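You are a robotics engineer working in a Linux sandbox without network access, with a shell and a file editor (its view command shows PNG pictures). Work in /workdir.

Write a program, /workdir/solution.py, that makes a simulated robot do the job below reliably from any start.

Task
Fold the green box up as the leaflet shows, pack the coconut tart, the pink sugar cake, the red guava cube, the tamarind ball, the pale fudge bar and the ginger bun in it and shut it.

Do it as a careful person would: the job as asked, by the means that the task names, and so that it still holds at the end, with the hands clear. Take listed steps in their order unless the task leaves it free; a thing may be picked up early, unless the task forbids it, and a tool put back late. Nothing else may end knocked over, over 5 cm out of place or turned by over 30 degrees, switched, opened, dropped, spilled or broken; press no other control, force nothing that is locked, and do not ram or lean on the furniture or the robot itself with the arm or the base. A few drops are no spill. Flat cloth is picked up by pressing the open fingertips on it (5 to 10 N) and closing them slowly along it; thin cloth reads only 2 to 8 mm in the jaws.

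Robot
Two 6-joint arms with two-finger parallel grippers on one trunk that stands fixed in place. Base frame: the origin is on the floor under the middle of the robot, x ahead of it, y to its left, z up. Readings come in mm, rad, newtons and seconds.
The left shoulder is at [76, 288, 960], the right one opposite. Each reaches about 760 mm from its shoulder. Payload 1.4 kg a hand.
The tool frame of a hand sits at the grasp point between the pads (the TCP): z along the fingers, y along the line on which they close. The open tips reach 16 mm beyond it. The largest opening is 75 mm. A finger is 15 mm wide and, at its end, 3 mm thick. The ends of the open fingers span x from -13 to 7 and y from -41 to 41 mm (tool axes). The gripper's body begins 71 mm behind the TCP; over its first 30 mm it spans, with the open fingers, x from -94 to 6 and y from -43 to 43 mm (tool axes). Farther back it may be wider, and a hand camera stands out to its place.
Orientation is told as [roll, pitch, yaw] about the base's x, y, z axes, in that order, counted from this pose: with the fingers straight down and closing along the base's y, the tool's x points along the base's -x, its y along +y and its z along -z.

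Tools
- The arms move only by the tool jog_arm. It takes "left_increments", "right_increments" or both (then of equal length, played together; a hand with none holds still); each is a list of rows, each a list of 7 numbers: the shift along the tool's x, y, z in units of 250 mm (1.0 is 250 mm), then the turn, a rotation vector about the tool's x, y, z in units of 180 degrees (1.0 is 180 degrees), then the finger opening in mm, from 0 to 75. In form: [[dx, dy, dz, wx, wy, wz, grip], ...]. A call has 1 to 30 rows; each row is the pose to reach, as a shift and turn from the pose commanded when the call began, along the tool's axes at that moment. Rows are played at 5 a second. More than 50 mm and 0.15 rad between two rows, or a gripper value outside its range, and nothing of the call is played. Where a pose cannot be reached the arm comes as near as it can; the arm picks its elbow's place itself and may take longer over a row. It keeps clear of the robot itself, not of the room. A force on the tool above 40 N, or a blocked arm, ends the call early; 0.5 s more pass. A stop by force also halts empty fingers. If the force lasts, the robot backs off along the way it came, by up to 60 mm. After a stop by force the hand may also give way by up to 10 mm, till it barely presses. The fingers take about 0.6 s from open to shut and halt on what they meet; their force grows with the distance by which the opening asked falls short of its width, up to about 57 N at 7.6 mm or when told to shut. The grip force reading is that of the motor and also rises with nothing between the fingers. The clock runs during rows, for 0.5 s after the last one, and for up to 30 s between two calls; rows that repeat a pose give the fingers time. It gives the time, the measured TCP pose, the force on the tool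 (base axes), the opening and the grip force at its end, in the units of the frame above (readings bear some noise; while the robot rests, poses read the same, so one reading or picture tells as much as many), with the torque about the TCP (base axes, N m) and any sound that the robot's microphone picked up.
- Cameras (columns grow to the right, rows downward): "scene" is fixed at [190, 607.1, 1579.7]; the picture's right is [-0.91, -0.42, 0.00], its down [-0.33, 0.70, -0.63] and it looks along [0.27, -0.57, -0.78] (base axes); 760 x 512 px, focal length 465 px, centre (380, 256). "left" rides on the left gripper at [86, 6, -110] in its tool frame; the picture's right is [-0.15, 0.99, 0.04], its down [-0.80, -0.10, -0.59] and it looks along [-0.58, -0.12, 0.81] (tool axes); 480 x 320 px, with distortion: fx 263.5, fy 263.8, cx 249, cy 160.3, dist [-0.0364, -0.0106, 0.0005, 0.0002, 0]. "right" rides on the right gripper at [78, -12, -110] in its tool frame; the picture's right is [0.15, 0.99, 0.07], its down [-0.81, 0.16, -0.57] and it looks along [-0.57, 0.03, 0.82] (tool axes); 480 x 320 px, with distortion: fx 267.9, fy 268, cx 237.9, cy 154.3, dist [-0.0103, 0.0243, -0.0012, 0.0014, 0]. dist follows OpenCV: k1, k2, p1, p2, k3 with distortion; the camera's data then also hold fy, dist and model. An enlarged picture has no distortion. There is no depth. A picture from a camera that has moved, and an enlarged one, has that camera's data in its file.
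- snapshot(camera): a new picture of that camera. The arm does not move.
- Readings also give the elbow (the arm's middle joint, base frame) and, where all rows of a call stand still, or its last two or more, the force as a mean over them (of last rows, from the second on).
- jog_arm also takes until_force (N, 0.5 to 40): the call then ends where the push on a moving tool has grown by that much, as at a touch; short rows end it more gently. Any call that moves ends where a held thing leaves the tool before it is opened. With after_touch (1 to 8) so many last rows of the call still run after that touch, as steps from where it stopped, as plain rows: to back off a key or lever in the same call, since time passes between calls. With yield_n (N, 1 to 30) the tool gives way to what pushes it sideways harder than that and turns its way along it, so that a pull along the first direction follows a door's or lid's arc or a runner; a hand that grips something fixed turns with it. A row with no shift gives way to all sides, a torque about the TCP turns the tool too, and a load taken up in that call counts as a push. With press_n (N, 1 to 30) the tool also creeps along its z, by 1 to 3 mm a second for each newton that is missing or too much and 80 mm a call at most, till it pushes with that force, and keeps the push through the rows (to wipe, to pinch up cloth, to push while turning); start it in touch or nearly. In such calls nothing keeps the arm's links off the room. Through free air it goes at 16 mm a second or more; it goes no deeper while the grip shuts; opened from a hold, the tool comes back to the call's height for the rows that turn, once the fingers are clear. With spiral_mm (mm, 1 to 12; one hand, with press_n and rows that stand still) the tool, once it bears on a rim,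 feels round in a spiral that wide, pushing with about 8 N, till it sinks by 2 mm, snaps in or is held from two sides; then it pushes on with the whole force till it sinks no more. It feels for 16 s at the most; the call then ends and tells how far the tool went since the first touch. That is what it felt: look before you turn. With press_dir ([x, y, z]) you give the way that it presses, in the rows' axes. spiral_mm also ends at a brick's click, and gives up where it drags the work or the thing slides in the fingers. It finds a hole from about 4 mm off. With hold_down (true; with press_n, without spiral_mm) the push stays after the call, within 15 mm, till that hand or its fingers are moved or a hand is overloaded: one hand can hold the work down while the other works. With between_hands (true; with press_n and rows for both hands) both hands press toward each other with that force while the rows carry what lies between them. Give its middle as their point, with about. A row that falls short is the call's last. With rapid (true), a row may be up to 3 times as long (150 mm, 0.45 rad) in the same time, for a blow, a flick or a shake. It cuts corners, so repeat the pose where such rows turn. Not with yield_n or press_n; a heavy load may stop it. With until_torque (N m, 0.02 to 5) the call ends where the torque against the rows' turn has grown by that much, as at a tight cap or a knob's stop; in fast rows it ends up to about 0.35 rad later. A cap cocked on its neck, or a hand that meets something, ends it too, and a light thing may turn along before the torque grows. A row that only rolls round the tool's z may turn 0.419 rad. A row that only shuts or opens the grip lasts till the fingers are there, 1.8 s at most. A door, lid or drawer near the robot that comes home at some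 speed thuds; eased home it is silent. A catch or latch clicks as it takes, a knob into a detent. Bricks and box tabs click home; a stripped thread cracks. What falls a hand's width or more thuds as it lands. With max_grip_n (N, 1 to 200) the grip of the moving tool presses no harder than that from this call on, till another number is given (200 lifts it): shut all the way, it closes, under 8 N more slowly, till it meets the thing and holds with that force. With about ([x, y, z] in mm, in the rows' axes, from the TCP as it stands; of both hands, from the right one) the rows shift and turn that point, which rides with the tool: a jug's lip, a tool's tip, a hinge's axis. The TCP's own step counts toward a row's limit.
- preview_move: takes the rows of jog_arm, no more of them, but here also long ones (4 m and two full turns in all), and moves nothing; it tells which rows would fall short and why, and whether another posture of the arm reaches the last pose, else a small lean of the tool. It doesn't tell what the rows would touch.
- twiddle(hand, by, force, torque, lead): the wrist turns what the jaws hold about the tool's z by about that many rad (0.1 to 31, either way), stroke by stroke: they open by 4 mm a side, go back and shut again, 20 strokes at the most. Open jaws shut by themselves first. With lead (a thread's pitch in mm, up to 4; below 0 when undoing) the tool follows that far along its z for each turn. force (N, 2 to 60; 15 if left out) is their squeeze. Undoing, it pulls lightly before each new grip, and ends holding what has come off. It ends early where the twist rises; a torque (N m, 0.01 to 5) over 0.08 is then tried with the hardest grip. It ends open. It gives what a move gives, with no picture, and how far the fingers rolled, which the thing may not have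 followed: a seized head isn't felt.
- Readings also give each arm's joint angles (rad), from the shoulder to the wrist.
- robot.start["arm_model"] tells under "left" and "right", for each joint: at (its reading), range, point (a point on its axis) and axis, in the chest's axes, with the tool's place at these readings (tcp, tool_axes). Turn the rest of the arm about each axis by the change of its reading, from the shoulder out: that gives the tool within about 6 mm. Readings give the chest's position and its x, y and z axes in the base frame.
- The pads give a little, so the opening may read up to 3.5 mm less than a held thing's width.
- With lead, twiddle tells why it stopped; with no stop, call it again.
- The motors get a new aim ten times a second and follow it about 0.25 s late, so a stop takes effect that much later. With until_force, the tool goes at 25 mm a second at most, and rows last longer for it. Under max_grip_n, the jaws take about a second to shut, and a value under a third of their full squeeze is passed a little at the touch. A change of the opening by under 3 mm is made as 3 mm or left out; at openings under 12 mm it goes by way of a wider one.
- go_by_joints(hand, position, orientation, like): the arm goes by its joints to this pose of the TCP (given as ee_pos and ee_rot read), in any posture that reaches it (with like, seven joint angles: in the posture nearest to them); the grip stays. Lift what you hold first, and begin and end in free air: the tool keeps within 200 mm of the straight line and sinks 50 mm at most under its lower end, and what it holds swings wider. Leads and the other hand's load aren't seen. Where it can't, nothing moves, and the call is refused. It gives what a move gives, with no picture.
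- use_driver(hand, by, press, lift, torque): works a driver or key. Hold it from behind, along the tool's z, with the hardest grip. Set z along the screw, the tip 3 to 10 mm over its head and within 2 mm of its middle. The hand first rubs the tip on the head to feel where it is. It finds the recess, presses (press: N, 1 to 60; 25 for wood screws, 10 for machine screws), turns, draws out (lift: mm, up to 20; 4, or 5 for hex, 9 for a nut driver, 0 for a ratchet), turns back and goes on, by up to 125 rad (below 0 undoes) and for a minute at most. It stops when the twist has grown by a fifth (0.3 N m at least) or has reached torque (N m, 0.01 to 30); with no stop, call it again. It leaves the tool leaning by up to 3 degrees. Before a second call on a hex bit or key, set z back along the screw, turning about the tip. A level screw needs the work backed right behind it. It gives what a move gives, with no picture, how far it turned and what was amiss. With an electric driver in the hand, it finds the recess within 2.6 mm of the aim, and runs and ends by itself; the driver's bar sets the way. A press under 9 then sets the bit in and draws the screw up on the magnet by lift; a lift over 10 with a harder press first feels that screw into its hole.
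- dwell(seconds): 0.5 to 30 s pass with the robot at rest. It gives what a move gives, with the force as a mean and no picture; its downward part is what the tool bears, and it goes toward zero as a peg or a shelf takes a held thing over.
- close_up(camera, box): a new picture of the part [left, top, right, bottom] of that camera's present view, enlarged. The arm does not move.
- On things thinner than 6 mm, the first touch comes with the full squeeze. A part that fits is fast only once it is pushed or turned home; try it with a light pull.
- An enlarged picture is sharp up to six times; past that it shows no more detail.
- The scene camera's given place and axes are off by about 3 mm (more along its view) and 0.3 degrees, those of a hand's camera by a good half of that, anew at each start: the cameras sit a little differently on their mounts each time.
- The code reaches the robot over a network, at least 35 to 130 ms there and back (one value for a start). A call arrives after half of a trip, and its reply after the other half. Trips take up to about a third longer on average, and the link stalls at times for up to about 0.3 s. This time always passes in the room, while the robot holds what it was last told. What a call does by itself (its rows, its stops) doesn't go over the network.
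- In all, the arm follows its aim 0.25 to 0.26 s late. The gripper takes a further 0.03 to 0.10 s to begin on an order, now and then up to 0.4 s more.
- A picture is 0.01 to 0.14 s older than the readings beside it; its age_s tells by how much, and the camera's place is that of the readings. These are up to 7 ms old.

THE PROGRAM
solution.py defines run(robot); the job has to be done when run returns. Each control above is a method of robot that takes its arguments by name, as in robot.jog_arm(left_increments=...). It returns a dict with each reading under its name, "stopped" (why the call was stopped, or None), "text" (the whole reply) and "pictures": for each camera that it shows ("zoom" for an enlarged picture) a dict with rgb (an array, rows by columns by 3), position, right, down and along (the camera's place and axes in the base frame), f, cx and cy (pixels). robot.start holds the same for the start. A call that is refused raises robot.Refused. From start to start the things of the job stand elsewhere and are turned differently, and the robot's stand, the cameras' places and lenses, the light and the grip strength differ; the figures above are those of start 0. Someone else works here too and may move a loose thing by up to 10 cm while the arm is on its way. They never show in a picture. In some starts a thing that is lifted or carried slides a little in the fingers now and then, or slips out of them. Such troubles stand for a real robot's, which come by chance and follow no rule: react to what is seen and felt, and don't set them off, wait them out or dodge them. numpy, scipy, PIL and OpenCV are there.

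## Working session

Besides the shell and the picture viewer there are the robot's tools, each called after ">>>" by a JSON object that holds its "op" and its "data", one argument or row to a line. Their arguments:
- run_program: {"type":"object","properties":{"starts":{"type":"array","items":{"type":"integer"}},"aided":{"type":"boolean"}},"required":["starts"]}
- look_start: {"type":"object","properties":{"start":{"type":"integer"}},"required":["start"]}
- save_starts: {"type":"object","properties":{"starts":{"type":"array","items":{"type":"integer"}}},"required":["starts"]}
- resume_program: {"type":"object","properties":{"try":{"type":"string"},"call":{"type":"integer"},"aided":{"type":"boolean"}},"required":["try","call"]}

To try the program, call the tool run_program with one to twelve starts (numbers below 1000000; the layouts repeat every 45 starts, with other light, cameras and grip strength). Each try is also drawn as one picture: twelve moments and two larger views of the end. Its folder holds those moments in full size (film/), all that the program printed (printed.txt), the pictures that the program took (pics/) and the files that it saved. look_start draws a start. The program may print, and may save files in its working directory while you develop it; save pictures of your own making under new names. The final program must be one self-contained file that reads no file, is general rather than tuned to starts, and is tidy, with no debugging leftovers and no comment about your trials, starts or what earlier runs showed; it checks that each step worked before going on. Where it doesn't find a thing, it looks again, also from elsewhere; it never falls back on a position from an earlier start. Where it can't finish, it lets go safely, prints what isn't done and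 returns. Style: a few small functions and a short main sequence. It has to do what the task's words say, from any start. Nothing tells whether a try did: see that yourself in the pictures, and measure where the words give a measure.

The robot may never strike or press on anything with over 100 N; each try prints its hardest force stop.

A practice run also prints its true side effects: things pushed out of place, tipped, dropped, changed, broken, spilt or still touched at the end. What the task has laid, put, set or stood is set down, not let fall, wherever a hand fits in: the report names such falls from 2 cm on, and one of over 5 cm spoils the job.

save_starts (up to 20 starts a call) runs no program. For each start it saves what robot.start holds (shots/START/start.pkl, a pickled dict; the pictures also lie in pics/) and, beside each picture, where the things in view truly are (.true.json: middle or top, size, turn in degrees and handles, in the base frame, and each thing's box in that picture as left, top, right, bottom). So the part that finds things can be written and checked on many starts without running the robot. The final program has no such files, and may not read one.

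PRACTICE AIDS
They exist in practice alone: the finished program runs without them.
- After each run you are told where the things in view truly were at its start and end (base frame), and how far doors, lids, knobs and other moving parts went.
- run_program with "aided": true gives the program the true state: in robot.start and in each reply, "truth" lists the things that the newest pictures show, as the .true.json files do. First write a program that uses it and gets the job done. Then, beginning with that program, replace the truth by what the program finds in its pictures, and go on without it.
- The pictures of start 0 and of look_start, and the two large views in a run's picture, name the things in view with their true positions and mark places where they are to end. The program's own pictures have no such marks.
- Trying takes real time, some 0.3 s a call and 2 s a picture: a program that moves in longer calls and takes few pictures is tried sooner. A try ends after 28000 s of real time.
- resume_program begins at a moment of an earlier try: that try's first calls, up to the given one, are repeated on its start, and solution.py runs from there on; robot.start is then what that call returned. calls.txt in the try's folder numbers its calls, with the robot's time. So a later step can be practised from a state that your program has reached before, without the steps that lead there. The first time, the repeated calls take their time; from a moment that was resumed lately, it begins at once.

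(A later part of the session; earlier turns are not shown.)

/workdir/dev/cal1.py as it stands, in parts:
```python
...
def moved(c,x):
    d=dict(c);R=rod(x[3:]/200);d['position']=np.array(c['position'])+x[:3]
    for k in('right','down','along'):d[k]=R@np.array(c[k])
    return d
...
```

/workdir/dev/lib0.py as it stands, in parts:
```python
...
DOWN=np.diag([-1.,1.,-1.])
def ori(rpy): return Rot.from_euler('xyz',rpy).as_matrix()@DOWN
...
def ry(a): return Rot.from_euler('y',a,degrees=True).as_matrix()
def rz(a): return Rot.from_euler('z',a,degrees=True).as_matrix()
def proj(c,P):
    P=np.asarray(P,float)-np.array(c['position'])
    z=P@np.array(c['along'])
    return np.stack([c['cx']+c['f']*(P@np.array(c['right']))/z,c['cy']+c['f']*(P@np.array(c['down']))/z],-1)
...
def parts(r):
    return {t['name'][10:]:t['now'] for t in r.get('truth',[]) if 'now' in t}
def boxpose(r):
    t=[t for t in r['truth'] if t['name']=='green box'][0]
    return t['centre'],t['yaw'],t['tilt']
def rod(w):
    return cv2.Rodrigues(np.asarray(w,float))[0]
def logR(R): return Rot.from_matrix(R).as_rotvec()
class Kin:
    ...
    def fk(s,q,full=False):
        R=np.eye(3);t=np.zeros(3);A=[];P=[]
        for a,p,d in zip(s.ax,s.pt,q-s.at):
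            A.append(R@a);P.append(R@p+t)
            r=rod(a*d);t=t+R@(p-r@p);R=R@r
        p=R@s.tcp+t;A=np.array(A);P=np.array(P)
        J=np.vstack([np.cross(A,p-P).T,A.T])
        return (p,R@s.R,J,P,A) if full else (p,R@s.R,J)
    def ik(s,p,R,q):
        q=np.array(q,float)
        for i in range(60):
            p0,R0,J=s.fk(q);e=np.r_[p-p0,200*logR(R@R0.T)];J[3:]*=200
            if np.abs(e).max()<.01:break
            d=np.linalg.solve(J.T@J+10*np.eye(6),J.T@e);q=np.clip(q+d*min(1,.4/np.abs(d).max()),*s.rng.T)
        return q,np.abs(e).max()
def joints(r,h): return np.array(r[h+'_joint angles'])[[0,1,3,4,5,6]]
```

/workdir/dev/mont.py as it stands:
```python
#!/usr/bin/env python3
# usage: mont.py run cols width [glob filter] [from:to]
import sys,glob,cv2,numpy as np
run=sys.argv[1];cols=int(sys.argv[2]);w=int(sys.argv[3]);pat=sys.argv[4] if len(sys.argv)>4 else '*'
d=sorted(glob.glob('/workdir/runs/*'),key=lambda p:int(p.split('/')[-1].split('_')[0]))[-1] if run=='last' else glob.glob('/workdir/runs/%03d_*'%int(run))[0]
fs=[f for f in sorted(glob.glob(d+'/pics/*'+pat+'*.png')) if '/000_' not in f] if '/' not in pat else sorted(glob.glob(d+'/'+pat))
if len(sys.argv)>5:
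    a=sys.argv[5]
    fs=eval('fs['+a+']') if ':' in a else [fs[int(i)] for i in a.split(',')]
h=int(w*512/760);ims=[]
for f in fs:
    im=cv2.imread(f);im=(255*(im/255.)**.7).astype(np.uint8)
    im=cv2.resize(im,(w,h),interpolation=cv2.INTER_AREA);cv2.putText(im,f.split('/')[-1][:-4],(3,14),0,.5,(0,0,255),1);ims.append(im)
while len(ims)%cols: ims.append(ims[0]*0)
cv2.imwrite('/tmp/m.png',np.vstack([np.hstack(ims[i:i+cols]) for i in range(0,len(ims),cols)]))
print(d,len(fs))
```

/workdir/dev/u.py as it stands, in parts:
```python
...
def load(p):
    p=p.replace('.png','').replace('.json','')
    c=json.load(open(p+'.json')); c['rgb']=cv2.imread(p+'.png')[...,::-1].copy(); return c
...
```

View /tmp/m.png

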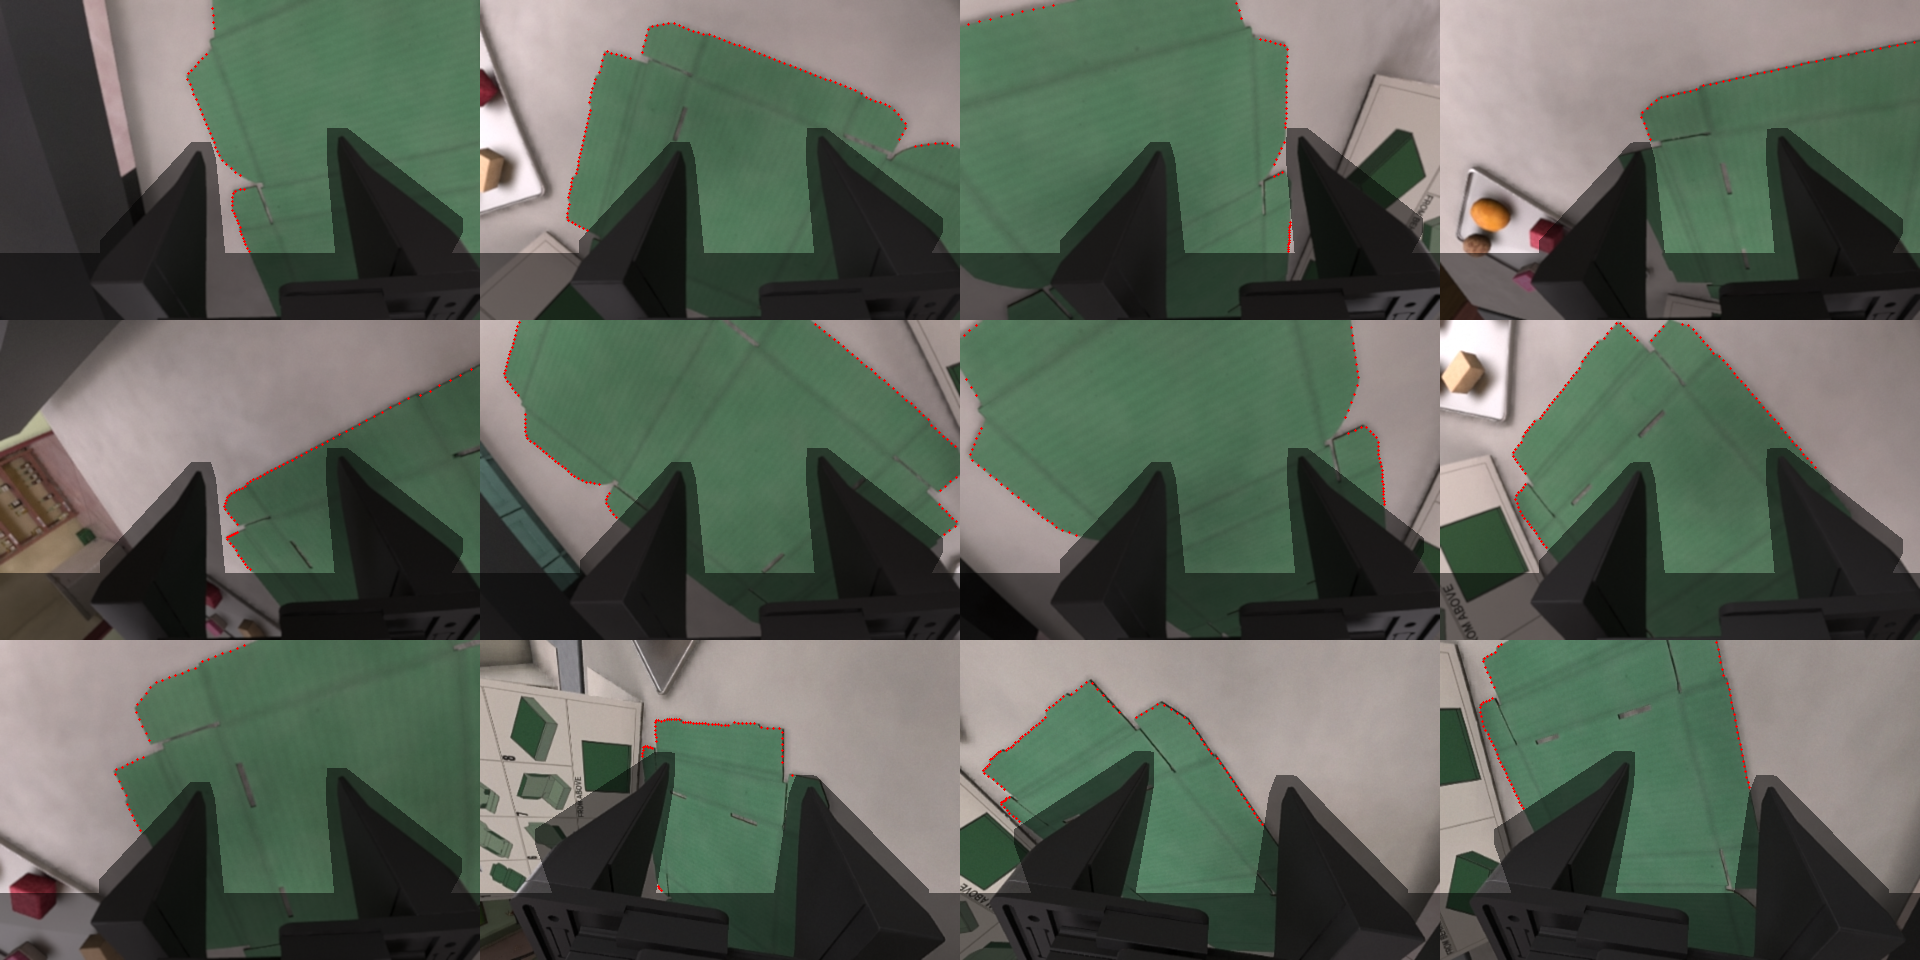

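```bash
cd /workdir/dev; cat > cal2.py <<'E'
from cal1 import *
res=pickle.load(open('cal1.pkl','rb'))
for (run,h),L in res.items():
    st=pickle.load(open(f'/workdir/shots/{run[-1]}/start.pkl','rb'));K=Kin(st,h)
    rows=[]
    for d in L:
        o=d['o'];sd=np.sqrt(np.diag(np.linalg.inv(o[3])))*.5
        rr=((proj(moved(d['c'],o[0]),o[5])-o[4])*o[6]).sum(1)
        if sd.max()>5 or np.median(np.abs(rr))>.3: continue
        rd=d['rd'];p=np.array(rd[h+'_ee_pos']);R=ori(rd[h+'_ee_rot']);q=joints(rd,h)
        qc=K.ik(*d['cmd'],q)[0]
        _,_,J,P,A=K.fk(q,True);c=d['c']['position']
        Jc=np.vstack([np.cross(A,c-P).T,A.T*200])
        M=np.zeros((6,6));M[:3,:3]=R;M[3:,3:]=R
        com=[(P[1]+P[2])/2,(P[2]+P[3])/2,P[3],p+R@[-44,0,-160],p+R@[-40,0,-90]];ms=[1.4,1,.3,.4,.7];first=[1,2,2,3,5]
        tau=np.array([sum(np.cross(cm-P[j],[0,0,-9.81*m/1000])@A[j] for cm,m,f in zip(com,ms,first) if j<=f) for j in range(6)])
        Wm=np.zeros((6,4));Wm[:3,:3]=np.eye(3);Wm[:,3]=np.r_[np.cross([0,0,1],c-d['O'])/200,0,0,1]
        tip=p+16*R[:,2]
        rows.append(dict(off=Jc/1000,mount=M,sag=Jc*tau/1000,play=Jc*np.tanh(tau/.03)/1000,dirn=Jc*np.tanh((qc-q)/.006)/1000,world=Wm,y=o[0],H=np.linalg.inv(np.linalg.inv(o[3])*.5+np.eye(6)*.1),arm=tip-c))
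    print(run,h,len(rows))
    pri=dict(off=40,mount=1.5,sag=10,play=10,dirn=10,world=.7)
    for keys in(['off','mount','world'],['off','mount','world','sag'],['off','mount','world','play'],['off','mount','world','dirn'],['off','mount','world','sag','play','dirn']):
        As=[np.hstack([r[k] for k in keys]) for r in rows];pr=np.concatenate([[pri[k]]*rows[0][k].shape[1] for k in keys])
        w=np.ones(len(rows))
        for it in range(8):
            x=np.linalg.solve(sum(ww*a.T@r['H']@a for a,r,ww in zip(As,rows,w))+np.diag(pr**-2.),sum(ww*a.T@r['H']@r['y'] for a,r,ww in zip(As,rows,w)))
            e=[r['y']-a@x for a,r in zip(As,rows)];chi=np.array([ee@r['H']@ee for ee,r in zip(e,rows)]);w=1/(1+chi/20)
        te=np.array([ee[:3]+np.cross(ee[3:]/200,r['arm']) for ee,r in zip(e,rows)])
        print('  ',keys[3:],'chi',np.median(chi).round(1),'tip',np.median(np.abs(te),0),x[:12],x[16:])
E
python3 cal2.py
```

```text
006_start0 left 15
   [] chi 16.7 tip [0.6 1.2 0.5] [ -4.8  -3.1  15.  -17.9  -2.4  22.5  -4.4  -0.5   1.9   0.3  -0.    0.1] []
   ['sag'] chi 12.7 tip [0.7 0.9 0.6] [ -5.5 -16.3  13.2 -14.2  -2.7  21.7  -4.4  -0.6   3.3   0.    0.1   0.1] [0.  0.7 1.1 9.  5.9 1.4]
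   ['play'] chi 13.6 tip [0.6 1.1 0.5] [ -5.1  -2.5  11.9 -15.3  -2.7  21.6  -4.3  -0.5   2.4   0.2  -0.1   0. ] [ 0.  -0.2  0.7  1.2 -0.   6.7]
   ['dirn'] chi 6.7 tip [0.5 0.7 0.6] [ -5.1   1.1  10.4 -17.4  -2.8  23.7  -4.   -0.2   1.4   0.3  -0.1  -0.1] [-5.2 -0.5 -0.3 -1.2 -1.8 -1.1]
   ['sag', 'play', 'dirn'] chi 3.6 tip [0.5 0.7 0.4] [ -4.8 -16.9   6.3 -13.4  -1.5  23.6  -4.   -0.2   2.9   0.1  -0.1  -0.2] [ 0.   1.4  1.7  9.7 -7.   0.   0.  -1.1  0.4 -0.8  1.   2.9 -4.8 -2.4 -0.1 -1.4 -3.  -0.8]
006_start0 right 13
   [] chi 39.6 tip [1.  1.1 1.7] [ 17.5 -17.7  42.4 -79.4  -5.7  46.2  -0.2  -0.9  -0.9   0.7  -1.6   0.9] []
   ['sag'] chi 21.3 tip [0.7 0.7 1.9] [ 16.  -42.9   3.9 -84.9  -4.8  42.   -0.2  -0.7   0.6   0.2  -0.4   0.8] [ 0.   1.  12.2  2.2 30.5  2.4]
   ['play'] chi 35.9 tip [0.5 1.2 1.5] [ 16.2 -19.5  40.5 -76.6 -10.6  46.7   0.7  -0.9   0.2   1.3  -1.7   0.8] [ 0.  -1.2  2.5 -2.2  4.3 17.8]
   ['dirn'] chi 23.8 tip [0.7 1.2 1.2] [ 16.6 -15.4  41.9 -78.9  -3.9  45.8   0.8  -0.8  -2.    0.1  -1.    0.7] [-2.7 -5.3 -5.5 -3.8 -5.5 -0. ]
   ['sag', 'play', 'dirn'] chi 9.3 tip [0.4 0.8 1. ] [ 14.6 -38.5  -3.8 -85.3  -7.1  39.    0.8  -0.8   0.7   0.5  -0.5   0.7] [ 0.   0.8 14.7 17.5  5.4  0.2  0.  -2.4 -0.2 -3.5  5.7  9.  -1.4 -4.9 -3.  -4.3 -2.7 -0.8]
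006_start2 left 19
   [] chi 33.1 tip [1.  1.8 0.9] [ -9.    9.3 -13.6  50.3  26.4  54.7  -5.7  -1.6   1.2  -0.5   0.2   0.3] []
   ['sag'] chi 23.4 tip [1.1 1.9 0.7] [ -8.1  39.1 -32.5  53.3  26.2  54.6  -4.9  -1.4   1.2  -0.6  -0.    0.3] [ 0.  -2.2  1.2 13.   3.3  1.1]
   ['play'] chi 24.8 tip [1.1 1.1 0.7] [ -9.8   5.9 -18.2  58.8  25.8  53.5  -5.3  -1.6   3.3  -0.7   0.7   0.4] [ 0.   0.4 -1.1  6.2  3.9  0.8]
   ['dirn'] chi 12.5 tip [1.  1.2 1.3] [ -8.9  17.4 -17.   46.2  25.5  55.9  -4.   -1.   -0.2  -0.6  -0.2  -0. ] [-4.7 -3.7 -0.6 -2.4 -3.  -1.2]
   ['sag', 'play', 'dirn'] chi 9.3 tip [0.9 1.  1.1] [ -9.2  35.5 -23.8  53.7  26.1  53.4  -3.7  -1.    0.6  -0.6  -0.5   0. ] [  0.   -1.6  -1.    0.8 -13.4   0.1   0.    2.2  -1.5   3.7   1.5   1.7  -4.6  -1.9  -1.5  -1.9  -3.5  -1.7]
006_start2 right 7
   [] chi 51.0 tip [1.2 3.2 2.5] [ -21.8   96.6 -138.   169.5   16.7 -105.9   -2.7   -0.2   -0.1    1.8    0.    -0.6] []
   ['sag'] chi 34.8 tip [1.4 2.5 2.3] [ -19.8   77.2 -117.4  177.2   22.2 -103.    -2.7   -0.5    0.7    1.1    0.7   -0.4] [  0.    2.1  -6.6  18.2 -10.    0.1]
   ['play'] chi 17.5 tip [1.3 1.9 2.1] [ -16.6   91.3 -135.7  179.1   32.7  -96.5   -2.7   -0.2    0.3    0.4    0.9   -0.6] [ 0.   5.7 -8.5  7.6 -7.  -1.9]
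   ['dirn'] chi 11.8 tip [1.4 1.6 2. ] [ -19.2   89.7 -136.3  174.2   27.8  -96.6   -1.9    0.4    2.5    0.9    0.8   -1. ] [ 0.   7.3 17.4  7.7  1.7 -3.1]
   ['sag', 'play', 'dirn'] chi 11.3 tip [1.1 1.8 2.7] [ -20.4   70.3 -127.1  172.5   30.   -97.3   -2.1    0.7    2.3    0.9    0.6   -1.1] [ 0.   1.6  0.6 -9.5 -5.4 -0.1  0.   4.4 -7.9 -1.  -4.2 -2.1  0.3  5.9 16.7  4.7  1.  -2.8]
```

```bash
cd /workdir/dev; cat > an2.py <<'E'
from lib0 import *
np.set_printoptions(linewidth=200,suppress=True,precision=1)
for run in('006_start0','006_start2'):
    st,log=pickle.load(open(f'/workdir/runs/{run}/log.pkl','rb'))
    for h in('left','right'):
        K=Kin(st,h);rows=[];prev=K.at
        for i,(hh,cmd,r) in enumerate(log):
            if hh!=h or r['pictures'] or not log[i+1][2]['pictures']: continue
            q=joints(r,h);qc,e=K.ik(*cmd,q)
            p,R,J,P,A=K.fk(q,True)
            com=[(P[1]+P[2])/2,(P[2]+P[3])/2,P[3],p+R@[-44,0,-160],p+R@[-40,0,-90]];ms=[1.4,1,.3,.4,.7];first=[1,2,2,3,5]
            tau=np.array([sum(np.cross(cm-P[j],[0,0,-9.81*m/1000])@A[j] for cm,m,f in zip(com,ms,first) if j<=f) for j in range(6)])
            rows.append((q-prev,(qc-q)*1000,tau,np.r_[R.T@(np.array(r[h+'_ee_pos'])-p),1000*logR(R.T@ori(r[h+'_ee_rot']))]));prev=q
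        D,E,T,X=map(np.array,zip(*rows));S=np.sign(D)
        print(run,h,X.mean(0),X.std(0))
        for j in range(1,5):
            m=np.abs(D[:,j])>.05
            A=np.c_[S[:,j],S[:,j]*np.abs(T[:,j]),T[:,j]][m];x=np.linalg.lstsq(A,E[m,j],rcond=None)[0]
            print(' j',j,x,'res',(E[m,j]-A@x).std().round(1),T[:,j].min().round(1),T[:,j].max().round(1))
        if h=='right' and run[-1]=='0': print(np.c_[D[:,1:4]*10,E[:,1:4],T[:,1:4]])
E
python3 an2.py
```

```text
006_start0 left [ 0.  -0.1  0.2  0.2  0.3  0.1] [0.2 0.2 0.2 0.8 1.1 0.9]
 j 1 [17.9  0.7 -0.4] res 4.7 4.3 11.5
 j 2 [7.1 2.1 0.5] res 8.1 3.1 4.6
 j 3 [14.3  1.7 -6.7] res 4.7 -0.4 0.8
 j 4 [ 13.8  17.4 -10.1] res 2.0 -0.3 0.3
006_start0 right [-0.  -0.   0.   0.   0.1  0. ] [0.4 0.3 0.2 0.9 1.  0.9]
 j 1 [-3.1  3.2 -0.4] res 5.4 6.4 12.7
 j 2 [-93.4  26.9  -0.2] res 10.3 3.8 5.0
 j 3 [ 9.  10.8 -1.6] res 8.5 -0.4 0.7
 j 4 [ 13.3  15.  -15.7] res 2.2 -0.3 0.3
[[  2.7   5.6 -12.1  19.1  10.1 -11.2   6.4   3.8   0.5]
 [  1.2  -3.    4.2  15.2 -14.7   7.6   7.5   4.1   0.2]
 [  3.9  -7.7   6.3  30.6 -30.8  19.2  10.4   4.4  -0.2]
 [  1.    0.2  -6.8  20.4  22.2 -19.5  11.5   5.    0.6]
 [ -3.5   4.8   2.9 -27.4  13.8  10.5   8.7   4.2   0. ]
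 [ -2.5   5.8  -7.9 -22.1  16.9 -19.6   6.5   3.8   0.6]
 [  2.9  -7.9  10.8  23.  -18.5  11.4   9.1   4.3  -0.1]
 [  2.   -2.4  -0.9  25.  -21.  -12.5  10.5   4.6   0. ]
 [  1.   -3.3   1.8  21.5 -14.4   8.1  11.3   4.8   0.1]
 [  4.   -4.1  -0.9  52.  -70.8  23.   12.7   4.9   0.2]
 [ -4.4  10.4  -9.  -34.8  15.4 -17.3  10.6   4.3   0.5]
 [  0.6  -6.8  11.6  25.8 -25.5  17.8  11.2   4.6  -0.1]
 [ -1.7   6.2  -2.6 -32.2  10.3 -12.1   9.6   3.9  -0.3]
 [  1.9  -4.3   0.7  23.1 -10.4   4.7  11.1   4.5  -0.1]
 [ -1.6   4.9  -3.5 -29.6  11.9 -17.4   9.8   4.   -0.1]
 [  0.2  -1.7   0.1  19.2 -26.3   7.6  10.4   4.4   0.1]
 [  1.6  -3.9   6.   31.2 -36.4  24.5  11.    4.3  -0.4]
 [  0.3  -0.7  -4.8  26.2 -48.9  -0.8  11.8   5.    0.3]
 [  0.5  -0.4   1.8  22.9 -12.1  10.9  11.8   4.7   0.1]
 [ -1.7   4.    0.4 -38.6  23.9  -1.2  10.4   4.1  -0.3]
 [  0.5  -0.   -8.6  27.7   8.2 -10.7  11.6   5.    0.7]
 [ -3.7   7.   -3.5 -28.6  17.4 -23.8   8.7   4.2   0.7]
 [  1.2  -3.7   9.9  23.  -18.6  10.1   9.2   4.   -0.2]
 [  4.6  -8.6   4.4  30.1 -21.9  16.6  11.8   4.4  -0.2]
 [ -5.5  11.1 -10.1 -31.   15.6 -14.9   8.8   4.1   0.4]
 [  2.5  -7.3   8.9  32.5 -31.9  17.5  10.6   4.5  -0.2]]
006_start2 left [-0.  -0.  -0.1 -0.   0.   0. ] [0.3 0.3 0.2 0.8 0.8 1. ]
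 j 1 [ 8.2  2.  -0.6] res 2.9 4.6 11.1
 j 2 [10.1  1.2 -0.1] res 4.0 3.4 4.7
 j 3 [11.2 13.8 -1.1] res 3.7 -0.3 0.8
 j 4 [11.9 16.8 -9. ] res 1.9 -0.3 0.3
006_start2 right [ 0.1  0.   0.1 -0.3  0.2 -0.4] [0.3 0.3 0.3 0.9 0.9 1. ]
 j 1 [22.7  0.8 -0.2] res 4.0 6.1 12.5
 j 2 [49.4 -7.6 -1.1] res 5.8 3.8 4.9
 j 3 [16.8 -2.8 -7.4] res 6.8 -0.5 0.7
 j 4 [ 12.4   9.6 -13. ] res 1.9 -0.3 0.3
```

```bash
cd /workdir/dev; cat > lib1.py <<'E'
from lib0 import *
np.set_printoptions(linewidth=200,suppress=True,precision=1)
KP=np.array([45,45,50,15,10,10.])
TIP=np.array([1,0,16.])
class Arm:
    def __init__(s,start,h,off):
        s.h=h;s.K=Kin(start,h);s.off=np.array(off)/1000;s.qc=s.K.at.copy();s.qd=s.qc.copy();s.q=s.qc.copy()
        s.dir=np.zeros(6);s.hi=np.array([7,22,14,14,15,13.])/1000;s.lo=-np.array([7,27,17,15,15,13.])/1000
        s.g=75;s.F=np.zeros(3);s.tip=TIP.copy()
    def pose(s,q):
        p,R,J=s.K.fk(q+s.off);return p+R@s.tip,R
    def ik(s,p,R,q):
        q,e=s.K.ik(p-R@s.tip,R,q+s.off)
        if e>1: print('IK short',s.h,p,round(e,1),q.round(2))
        return np.clip(q-s.off,*s.K.rng.T)
    def row(s,p,R,g,F):
        q=s.ik(p,R,s.qd);s.dir=np.clip(s.dir+(q-s.qd)/.002,-1,1);s.qd=q
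        J=s.K.fk(q+s.off)[2]
        s.qc=q+(s.hi+s.lo)/2+s.dir*(s.hi-s.lo)/2+J.T@np.r_[F,np.cross(R@s.tip,F)]/1000/KP
        s.qc=np.clip(s.qc,s.K.rng[:,0]+.01,s.K.rng[:,1]-.01)
        s.g=g;s.F=F
        return (*s.K.fk(s.qc)[:2],g)
class Bot:
    def __init__(s,robot,offs):
        s.r=robot;s.last=robot.start;s.scene=robot.start['pictures'].get('scene')
        s.A={h:Arm(robot.start,h,o) for h,o in zip(('left','right'),offs)}
    def go(s,speed=100,hold=0,learn=False,opts={},**T):
        "T[h] = list of (p,R,g[,F]); None keeps"
        T={h:(v if isinstance(v,list) else [v]) for h,v in T.items()}
        rows={h:[(*s.A[h].K.fk(s.A[h].qc)[:2],0)] for h in T}
        for k in range(max(map(len,T.values()))):
            seg={};n=1
            for h,L in T.items():
                a=s.A[h];cur=[*a.pose(a.qd),a.g,a.F];w=list(L[min(k,len(L)-1)]);w+=[None,None,None,(0,0,0)][len(w):]
                w=[c if x is None else np.array(x,float) for c,x in zip(cur,w)];seg[h]=cur,w
                n=max(n,np.linalg.norm(w[0]-cur[0])*5/speed,np.linalg.norm(logR(w[1]@cur[1].T))/min(.09,speed/600),abs(w[2]-cur[2])*5/speed/1.5)
            n=int(np.ceil(n))
            for h,(c,w) in seg.items():
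                for t in np.arange(1,n+1)/n:
                    rows[h].append(s.A[h].row(c[0]+t*(w[0]-c[0]),rod(t*logR(w[1]@c[1].T))@c[1],c[2]+t*(w[2]-c[2]),c[3]+t*(w[3]-c[3])))
        for h in T: rows[h]+=rows[h][-1:]*hold
        i=0
        while i<len(rows[h])-1:
            if any(np.linalg.norm(L[i+1][0]-L[i][0])>48 or np.linalg.norm(logR(L[i+1][1]@L[i][1].T))>.145 for L in rows.values()):
                for L in rows.values(): L.insert(i+1,((L[i][0]+L[i+1][0])/2,rod(logR(L[i+1][1]@L[i][1].T)/2)@L[i][1],L[i+1][2]))
            else: i+=1
        for i in range(0,len(rows[h])-1,30):
            a={}
            for h,L in rows.items():
                p0,R0,_=L[i]
                a[h+'_increments']=[[*map(float,R0.T@(p-p0)/250),*map(float,logR(R0.T@R)/np.pi),float(g)] for p,R,g in L[i+1:i+31]]
            s.last=s.r.jog_arm(**a,**opts)
            if s.last['stopped']: print('STOP',s.last['stopped'])
            for k,v in s.last.items():
                if 'sound' in k or 'hear' in k: print('SOUND',k,v)
        for h,a in s.A.items():
            q0=a.q;a.q=joints(s.last,h)
            if learn and h in T:
                e=a.qc-a.q;up=(a.dir>.99)&(a.q-q0>.004);dn=(a.dir<-.99)&(a.q-q0<-.004)
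                a.hi+=.5*up*(e-a.hi);a.lo+=.5*dn*(e-a.lo)
        return s.last
    def show(s,h,tag='',O=np.zeros(3),B=np.eye(3)):
        a=s.A[h];p,R=a.pose(a.q);p0,R0=a.pose(a.qd)
        print(tag,h[0],'at',B.T@(p-O),'err',B.T@(p-p0),np.degrees(B.T@logR(R@R0.T)),'F',B.T@s.last[h+'_force'],s.last[h+'_gripper_width'])
    zoom=Bot.zoom
    def save(s,name):
        r=s.r;s.r=None;pickle.dump(s,open(name,'wb'));s.r=r
def restore(robot,name):
    s=pickle.load(open(name,'rb'));s.r=robot;return s
OFF0=[[-5.1,1.1,10.4,-17.4,-2.8,23.7],[16.6,-15.4,41.9,-78.9,-3.9,45.8]]
E
cd ..; cat > solution.py <<'E'
import sys,os
sys.path.insert(0,'/workdir/dev')
from lib1 import *
def run(robot):
    b=Bot(robot,OFF0)
    B=rz(19.1);O=np.array([428,93,736.3])
    W=lambda x,y,z:O+B@np.array([x,y,z])
    def st(tag,pic=True):
        r=robot.snapshot(camera='right');print(tag,{k:v for k,v in parts(r).items() if abs(v)>0},boxpose(r))
    print(robot.preview_move(left_increments=[[0,0,0.1,0,0,0,75],[-2,0,0.1,0,0,0,75]])['text'])
    RL=B@rz(-60)@DOWN
    b.go(left=(W(0,65,100),RL,0),learn=True);b.show('left','',O,B)
    for z in(20,10,3):
        b.go(left=(W(0,65,z),RL),learn=True);b.show('left',z,O,B)
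    for f in(5,10,20):
        b.go(left=(None,None,None,(0,0,-f)),hold=3);b.show('left',f,O,B)
    RR=B@ry(-25)@rz(90)@DOWN
    b.go(right=(W(-170,-40,150),RR,0),learn=True);b.show('right','',O,B)
    for z in(20,5):
        b.go(right=(W(-165,-40,z),RR),learn=True);b.show('right',z,O,B)
    for x,z,fx,fz in[(-158,0,0,-2),(-150,0,3,-2),(-150,0,6,0),(-148,8,4,0),(-142,16,3,0),(-134,22,0,0),(-124,25,0,0),(-110,28,0,0),(-150,28,0,0),(-95,28,0,0),(-150,28,0,0)]:
        b.go(right=(W(x,-40,z),RR,0,B@[fx,0,fz]),speed=25);b.show('right',(x,z),O,B);st('b')
E
```

```text
(no output)
```

>>> {"op": "run_program", "data": {
  "starts": [0],
  "aided": true
}}

```text
start 0: the program ran to its end; ended at 34 s after 33 calls; force stops 0; side effects: sweet box is still touched; picture: runs/007_start0/film.png
truly, at the start (base frame, mm): green box middle [428.0, 93.0, 738.0], turned 19.0 degrees; coconut tart middle [664.0, -187.0, 751.0], turned -24.0 degrees; green box inside top [427.0, 95.0, 739.0], turned 19.0 degrees; pink sugar cake middle [620.0, -255.0, 752.0], turned -53.0 degrees; red guava cube middle [514.0, -202.0, 752.0], turned 165.0 degrees; tamarind ball middle [566.0, -325.0, 753.0], turned 88.0 degrees; pale fudge bar middle [590.0, -146.0, 750.0], turned -166.0 degrees; ginger bun middle [499.0, -278.0, 752.0], turned 173.0 degrees; green box left side middle [307.0, 51.0, 738.0], turned to 0.0 degrees (shut 90.0, open 0.0); green box left back ear middle [273.0, 149.0, 738.0], turned to 0.0 degrees (shut 90.0, open 0.0); green box left front ear middle [341.0, -48.0, 738.0], turned to 0.0 degrees (shut 90.0, open 0.0); green box back wall middle [394.0, 191.0, 738.0], turned to -0.0 degrees (shut 90.0, open 0.0); green box front wall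 middle [462.0, -4.0, 738.0], turned to -0.0 degrees (shut 90.0, open 0.0); green box wall top middle [470.0, -28.0, 738.0], turned to -0.0 degrees (shut 90.0, open 0.0); green box left lid wing middle [249.0, 248.0, 738.0], turned to 0.0 degrees (shut 90.0, open 0.0); green box inner wall middle [478.0, -51.0, 738.0], turned to 0.0 degrees (shut 90.0, open 0.0)
truly, at the end (base frame, mm): green box middle [428.0, 94.0, 738.0], turned 19.0 degrees; coconut tart middle [664.0, -187.0, 751.0], turned -24.0 degrees; green box inside top [427.0, 95.0, 739.0], turned 19.0 degrees; pink sugar cake middle [620.0, -255.0, 752.0], turned -53.0 degrees; red guava cube middle [514.0, -202.0, 752.0], turned 165.0 degrees; tamarind ball middle [566.0, -325.0, 753.0], turned 88.0 degrees; pale fudge bar middle [590.0, -146.0, 750.0], turned -166.0 degrees; ginger bun middle [499.0, -278.0, 752.0], turned 173.0 degrees; green box back wall middle [394.0, 191.0, 738.0], turned to 0.0 degrees (shut 90.0, open 0.0); green box left side middle [307.0, 52.0, 738.0], turned to 0.0 degrees (shut 90.0, open 0.0); green box left front ear middle [341.0, -48.0, 738.0], turned to -0.0 degrees (shut 90.0, open 0.0); green box right back ear middle [515.0, 232.0, 738.0], turned to 0.0 degrees (shut 90.0, open 0.0); green box left back ear middle [273.0, 149.0, 738.0], turned to 0.0 degrees (shut 90.0, open 0.0); green box lid middle [362.0, 284.0, 738.0], turned to -0.0 degrees (shut 90.0, open 0.0); green box right side middle [549.0, 136.0, 738.0], turned to 0.0 degrees (shut 90.0, open 0.0); green box front wall middle [461.0, -4.0, 738.0], turned to -0.0 degrees (shut 90.0, open 0.0)
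truly, parts that move: green box left side turns from 90 (shut) to 0 (open) degrees: 0 at the start, 0 to 0 on the way, 0 at the end; green box left back ear turns from 90 (shut) to 0 (open) degrees: 0 at the start, 0 to 0 on the way, 0 at the end; green box left front ear turns from 90 (shut) to 0 (open) degrees: 0 at the start, 0 to 0 on the way, -0 at the end; green box back wall turns from 90 (shut) to 0 (open) degrees: -0 at the start, -0 to -0 on the way, 0 at the end; green box front wall turns from 90 (shut) to 0 (open) degrees: -0 at the start, -0 to -0 on the way, -0 at the end; green box wall top turns from 90 (shut) to 0 (open) degrees: -0 at the start, -0 to -0 on the way, -0 at the end; green box left lid wing turns from 90 (shut) to 0 (open) degrees: 0 at the start, 0 to 0 on the way, 0 at the end; green box inner wall turns from 90 (shut) to 0 (open) degrees: 0 at the start, 0 to 0 on the way, 0 at the end
w 2 (row 2: joint 4 at its end (1 is at the shoulder); short by 380.0 mm and 0.0 rad; no clear posture reaches the last pose from here)
 l at [ -1.7  67.8 100.3] err [-1.7  2.8  0.3] [0.2 0.3 1.6] F [-0.1 -0.6  2.9] 0.0
20 l at [-2.1 67.4 18.5] err [-2.1  2.4 -1.5] [ 0.7  1.  -0.4] F [ 0.6 -0.8  1.7] 0.0
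10 l at [ 1.8 65.2  9.9] err [ 1.8  0.2 -0.1] [-0.   0.  -0.3] F [-0.2 -0.2  2.2] 0.0
3 l at [ 2.1 64.9  3.5] err [ 2.1 -0.1  0.5] [-0.3 -0.2 -0.3] F [-0.  -0.7  2.7] 0.0
5 l at [-0.2 65.6 -0.2] err [-0.2  0.6 -3.2] [-0.2  0.  -0.4] F [-0.3 -1.8 10.1] 0.0
10 l at [-0.4 65.3 -1. ] err [-0.4  0.3 -4. ] [-0.3  0.1 -0.4] F [ 0.1  0.1 17.6] 0.0
20 l at [-5.1 69.4 -7.7] err [ -5.1   4.4 -10.7] [ 0.6  1.2 -0.5] F [ 1.2 -3.3 31.3] 0.0
 r at [-175.   -40.8  145.2] err [-5.  -0.8 -4.8] [ 0.   0.8 -0.6] F [-3.5 -5.5 -1.1] 0.0
20 r at [-166.7  -42.5   19.4] err [-1.7 -2.5 -0.6] [-1.1  0.7  0.5] F [-0.8  1.7  1.6] 0.0
5 r at [-165.1  -40.7    5. ] err [-0.1 -0.7 -0. ] [-0.6  0.2  0.5] F [-0.6  1.6  2.6] 0.0
(-158, 0) r at [-161.8  -40.    -0.5] err [-3.8 -0.  -0.5] [-0.4  0.5  0.5] F [-8.8 -4.5  9.2] 0.0
b {} ([428.0, 93.0, 738.0], 19.0, 0)
(-150, 0) r at [-145.   -43.4   -0.4] err [ 5.  -3.4 -0.4] [-0.   0.6 -0.2] F [-4.7 -4.   3.2] 0.0
b {} ([428.0, 93.0, 738.0], 19.0, 0)
(-150, 0) r at [-143.7  -42.1    0.2] err [ 6.3 -2.1  0.2] [ 0.2  0.3 -0.2] F [-9.5 -3.3  0.1] 0.0
b {} ([428.0, 93.0, 738.0], 19.0, 0)
(-148, 8) r at [-127.3  -35.8   22.5] err [20.7  4.2 14.5] [ 2.  -3.3 -0.4] F [-1.2 -0.3 -3.2] 0.0
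b {} ([428.0, 94.0, 738.0], 19.0, 0)
(-142, 16) r at [-124.7  -36.4   27.1] err [17.3  3.6 11.1] [ 1.6 -3.1 -0.3] F [-1.7 -0.8 -3.2] 0.0
b {} ([428.0, 94.0, 738.0], 19.0, 0)
(-134, 22) r at [-130.1  -39.    27.2] err [3.9 1.  5.2] [ 0.2 -0.9  0.2] F [-2.9 -1.2 -2.1] 0.0
b {} ([428.0, 94.0, 738.0], 19.0, 0)
(-124, 25) r at [-124.3  -39.6   26.7] err [-0.3  0.4  1.7] [ 0.  -0.2  0.1] F [-4.4 -3.6  0.9] 0.0
b {} ([428.0, 94.0, 738.0], 19.0, 0)
(-110, 28) r at [-108.9  -39.8   29.7] err [1.1 0.2 1.7] [ 0.2 -0.3 -0. ] F [-5.3 -3.6  1.2] 0.0
b {} ([428.0, 94.0, 738.0], 19.0, 0)
(-150, 28) r at [-149.7  -39.5   26.6] err [ 0.3  0.5 -1.4] [0.2 0.1 0.1] F [ 5.1  3.8 -2.9] 0.0
b {} ([428.0, 94.0, 738.0], 19.0, 0)
(-95, 28) r at [-94.3 -41.   30.6] err [ 0.7 -1.   2.6] [-0.1 -0.  -0.1] F [-5.4 -3.2  1.7] 0.0
b {} ([428.0, 94.0, 738.0], 19.0, 0)
(-150, 28) r at [-148.9  -39.1   27.4] err [ 1.1  0.9 -0.6] [ 0.5 -0.3  0.1] F [ 5.3  3.6 -1.7] 0.0
b {} ([428.0, 94.0, 738.0], 19.0, 0)
```

```bash
cd /workdir; head -c 1300 runs/007*/printed.txt; dev/mont.py last 4 420
```

```text
left hand would fall short: row 2 (row 2: joint 4 at its end (1 is at the shoulder); short by 380.0 mm and 0.0 rad; no clear posture reaches the last pose from here)
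 l at [ -1.7  67.8 100.3] err [-1.7  2.8  0.3] [0.2 0.3 1.6] F [-0.1 -0.6  2.9] 0.0
20 l at [-2.1 67.4 18.5] err [-2.1  2.4 -1.5] [ 0.7  1.  -0.4] F [ 0.6 -0.8  1.7] 0.0
10 l at [ 1.8 65.2  9.9] err [ 1.8  0.2 -0.1] [-0.   0.  -0.3] F [-0.2 -0.2  2.2] 0.0
3 l at [ 2.1 64.9  3.5] err [ 2.1 -0.1  0.5] [-0.3 -0.2 -0.3] F [-0.  -0.7  2.7] 0.0
5 l at [-0.2 65.6 -0.2] err [-0.2  0.6 -3.2] [-0.2  0.  -0.4] F [-0.3 -1.8 10.1] 0.0
10 l at [-0.4 65.3 -1. ] err [-0.4  0.3 -4. ] [-0.3  0.1 -0.4] F [ 0.1  0.1 17.6] 0.0
20 l at [-5.1 69.4 -7.7] err [ -5.1   4.4 -10.7] [ 0.6  1.2 -0.5] F [ 1.2 -3.3 31.3] 0.0
 r at [-175.   -40.8  145.2] err [-5.  -0.8 -4.8] [ 0.   0.8 -0.6] F [-3.5 -5.5 -1.1] 0.0
20 r at [-166.7  -42.5   19.4] err [-1.7 -2.5 -0.6] [-1.1  0.7  0.5] F [-0.8  1.7  1.6] 0.0
5 r at [-165.1  -40.7    5. ] err [-0.1 -0.7 -0. ] [-0.6  0.2  0.5] F [-0.6  1.6  2.6] 0.0
(-158, 0) r at [-161.8  -40.    -0.5] err [-3.8 -0.  -0.5] [-0.4  0.5  0.5] F [-8.8 -4.5  9.2] 0.0
b {} ([428.0, 93.0, 738.0], 19.0, 0)
(-150, 0) r at [-145.   -43.4   -0.4] err [ 5.  -3.4 -0.4] [-0.   0.6 -0.2] F [-4.7 -4.   3.2] 0.0
b {} ([428.0, 93.0, 738.0/workdir/runs/007_start0 11
```

View /tmp/m.png

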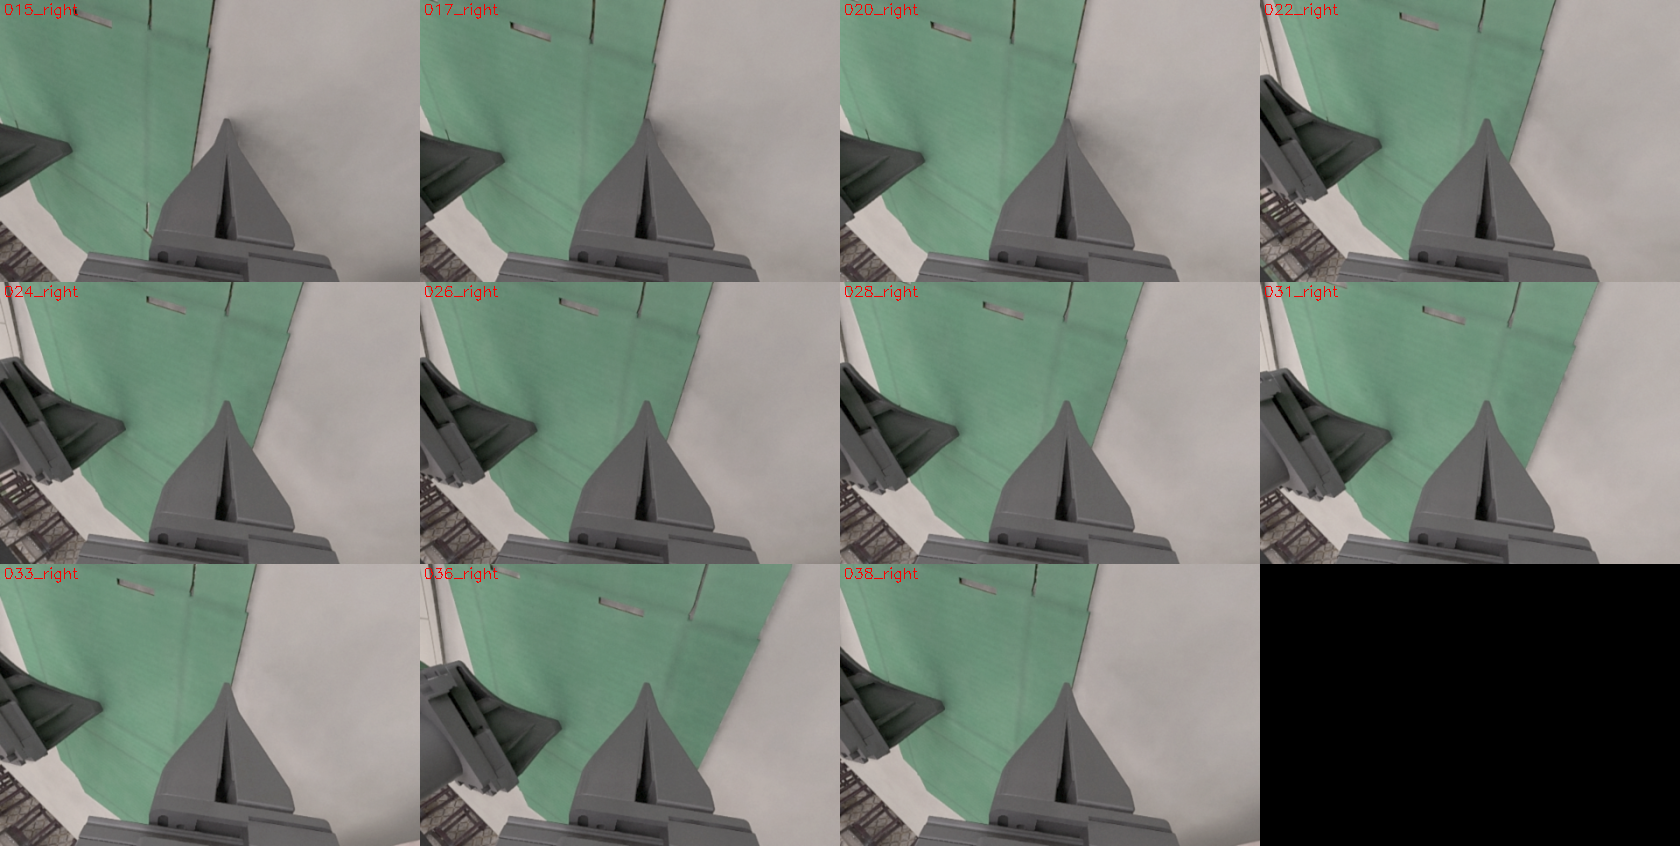

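```bash
cd /workdir; sed -i 's/^KP=.*/KP=np.array([70,70,70,30,10,10.])/' dev/lib1.py; cat > solution.py <<'E'
import sys,os
sys.path.insert(0,'/workdir/dev')
from lib1 import *
def run(robot):
    b=Bot(robot,OFF0)
    B=rz(19.1);O=np.array([428,93,736.3])
    W=lambda x,y,z:O+B@np.array([x,y,z])
    a=b.A['right']
    def st(tag,pic=True):
        r=robot.snapshot(camera='right') if pic else b.last
        print(tag,B.T@(a.pose(a.q)[0]-O),B.T@b.last['right_force'],{k:v for k,v in parts(r).items() if abs(v)>0})
        return parts(r).get('left side',0)
    RL=B@rz(-60)@DOWN
    b.go(left=[(W(0,65,100),RL,0),(W(0,65,3),RL)],learn=True)
    b.go(left=(None,None,None,(0,0,-12)),hold=3)
    a.tip=TIP+[0,20,0]
    for phi in(6,15,30,45,58):
        RR=B@ry(-phi)@rz(90)@DOWN
        b.go(right=(W(-165,-40,80),RR,40),learn=True)
        b.go(right=(W(-160,-40,5),RR),learn=True)
        for x,z,fx,fz in[(-158,0,0,-2),(-149,0,2,-2),(-149,0,5,0),(-149,3,4,0),(-148,7,3,0),(-145,16,1,0)]:
            b.go(right=(W(x,-40,z),RR,40,B@[fx,0,fz]),speed=15);ang=st((phi,z,fx),z in(3,16))
        if ang>10:
            for x,z in[(-134,22),(-124,25),(-110,28),(-150,28),(-95,28),(-150,28)]:
                b.go(right=(W(x,-40,z),RR,40),speed=25);st((x,z))
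            break
E
```

```text
(no output)
```

>>> {"op": "run_program", "data": {
  "starts": [0],
  "aided": true
}}

```text
start 0: the program ran to its end; ended at 53 s after 52 calls; force stops 0; side effects: sweet box is still touched; picture: runs/008_start0/film.png
truly, at the start (base frame, mm): green box middle [428.0, 93.0, 738.0], turned 19.0 degrees; coconut tart middle [664.0, -187.0, 751.0], turned -24.0 degrees; green box inside top [427.0, 95.0, 739.0], turned 19.0 degrees; pink sugar cake middle [620.0, -255.0, 752.0], turned -53.0 degrees; red guava cube middle [514.0, -202.0, 752.0], turned 165.0 degrees; tamarind ball middle [566.0, -325.0, 753.0], turned 88.0 degrees; pale fudge bar middle [590.0, -146.0, 750.0], turned -166.0 degrees; ginger bun middle [499.0, -278.0, 752.0], turned 173.0 degrees; green box left side middle [307.0, 51.0, 738.0], turned to 0.0 degrees (shut 90.0, open 0.0); green box left back ear middle [273.0, 149.0, 738.0], turned to 0.0 degrees (shut 90.0, open 0.0); green box left front ear middle [341.0, -48.0, 738.0], turned to 0.0 degrees (shut 90.0, open 0.0); green box back wall middle [394.0, 191.0, 738.0], turned to -0.0 degrees (shut 90.0, open 0.0); green box front wall middle [462.0, -4.0, 738.0], turned to -0.0 degrees (shut 90.0, open 0.0); green box wall top middle [470.0, -28.0, 738.0], turned to -0.0 degrees (shut 90.0, open 0.0); green box left lid wing middle [249.0, 248.0, 738.0], turned to 0.0 degrees (shut 90.0, open 0.0); green box inner wall middle [478.0, -51.0, 738.0], turned to 0.0 degrees (shut 90.0, open 0.0)
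truly, at the end (base frame, mm): green box middle [428.0, 93.0, 738.0], turned 19.0 degrees; coconut tart middle [664.0, -187.0, 751.0], turned -24.0 degrees; green box inside top [427.0, 95.0, 739.0], turned 19.0 degrees; pink sugar cake middle [620.0, -255.0, 752.0], turned -53.0 degrees; red guava cube middle [514.0, -202.0, 752.0], turned 165.0 degrees; tamarind ball middle [566.0, -325.0, 753.0], turned 88.0 degrees; pale fudge bar middle [590.0, -146.0, 750.0], turned -166.0 degrees; ginger bun middle [499.0, -278.0, 752.0], turned 173.0 degrees; green box back wall middle [394.0, 191.0, 738.0], turned to 0.0 degrees (shut 90.0, open 0.0); green box left back ear middle [273.0, 149.0, 738.0], turned to 0.0 degrees (shut 90.0, open 0.0); green box right back ear middle [515.0, 232.0, 738.0], turned to 0.0 degrees (shut 90.0, open 0.0); green box lid middle [362.0, 284.0, 738.0], turned to -0.0 degrees (shut 90.0, open 0.0); green box left side middle [307.0, 51.0, 738.0], turned to 0.0 degrees (shut 90.0, open 0.0); green box right side middle [549.0, 135.0, 738.0], turned to 0.0 degrees (shut 90.0, open 0.0); green box left front ear middle [341.0, -48.0, 738.0], turned to 0.0 degrees (shut 90.0, open 0.0); green box front wall middle [461.0, -4.0, 738.0], turned to -0.0 degrees (shut 90.0, open 0.0)
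truly, parts that move: green box left side turns from 90 (shut) to 0 (open) degrees: 0 at the start, 0 to 0 on the way, 0 at the end; green box left back ear turns from 90 (shut) to 0 (open) degrees: 0 at the start, 0 to 0 on the way, 0 at the end; green box left front ear turns from 90 (shut) to 0 (open) degrees: 0 at the start, 0 to 0 on the way, 0 at the end; green box back wall turns from 90 (shut) to 0 (open) degrees: -0 at the start, -0 to -0 on the way, 0 at the end; green box front wall turns from 90 (shut) to 0 (open) degrees: -0 at the start, -0 to -0 on the way, -0 at the end; green box wall top turns from 90 (shut) to 0 (open) degrees: -0 at the start, -0 to -0 on the way, -0 at the end; green box left lid wing turns from 90 (shut) to 0 (open) degrees: 0 at the start, 0 to 0 on the way, 0 at the end; green box inner wall turns from 90 (shut) to 0 (open) degrees: 0 at the start, 0 to 0 on the way, 0 at the end
(6, 0, 0) [-160.7  -40.8   -0.3] [-7.1 -4.7  5. ] {}
(6, 0, 2) [-152.7  -41.6   -0.6] [-5.6 -2.5  2.9] {}
(6, 0, 5) [-141.7  -43.1    1.9] [-4.7 -1.7 -1. ] {}
(6, 3, 4) [-136.6  -40.6    9.7] [-1.2  0.1 -2.7] {}
(6, 7, 3) [-136.   -39.3   10.8] [-0.6  0.2 -4.3] {}
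(6, 16, 1) [-140.1  -42.8   16. ] [-1.1  0.2 -3.2] {}
(15, 0, 0) [-154.2  -37.1   -0.2] [-3.5 -1.   5.5] {}
(15, 0, 2) [-146.1  -40.6   -0. ] [-6.4 -4.7  1.5] {}
(15, 0, 5) [-142.1  -41.8    1.8] [-6.2 -2.9  0. ] {}
(15, 3, 4) [-133.2  -40.9    8.2] [-0.9  0.  -4.1] {}
(15, 7, 3) [-134.1  -40.7   11.1] [-1.  -0.6 -3.9] {}
(15, 16, 1) [-138.9  -43.3   16.4] [-0.3  1.3 -3.3] {}
(30, 0, 0) [-159.6  -38.4    0.4] [-6.  -3.9  6.3] {}
(30, 0, 2) [-146.2  -39.8    0.7] [-4.4 -3.6  1.9] {}
(30, 0, 5) [-142.5  -41.1    2.2] [-4.4 -2.2  0.2] {}
(30, 3, 4) [-139.1  -39.     9.4] [-0.3 -0.1 -3.8] {}
(30, 7, 3) [-137.2  -37.6   12.8] [-0.4  0.4 -3.9] {}
(30, 16, 1) [-139.3  -39.8   19.6] [-0.6  0.7 -4.8] {}
(45, 0, 0) [-155.   -39.2   16.2] [-2.8 -3.8  5.1] {}
(45, 0, 2) [-144.   -38.2   16.6] [-3.9 -2.   4.2] {}
(45, 0, 5) [-136.   -32.6   22.7] [-2.7 -1.5  0.6] {}
(45, 3, 4) [-135.   -32.1   31.7] [-0.9 -0.5 -3.5] {}
(45, 7, 3) [-134.6  -32.5   36.5] [-1.   0.2 -4.3] {}
(45, 16, 1) [-136.7  -33.7   42.8] [ 0.8  0.9 -5.4] {}
(58, 0, 0) [-158.7  -38.7   66.2] [-1.4 -1.   3.5] {}
(58, 0, 2) [-150.2  -40.6   66.6] [-2.8 -2.7  3.3] {}
(58, 0, 5) [-142.7  -32.9   73.8] [-2.9 -1.3  0.4] {}
(58, 3, 4) [-142.2  -32.1  103. ] [ 1.1 -0.8 -3.6] {}
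(58, 7, 3) [-143.5  -35.9  104.8] [ 1.7  3.2 -3.8] {}
(58, 16, 1) [-145.8  -40.1  109.1] [ 3.1  3.3 -3.8] {}
```

```bash
cd /workdir; dev/mont.py last 4 420
```

```text
/workdir/runs/008_start0 10
```

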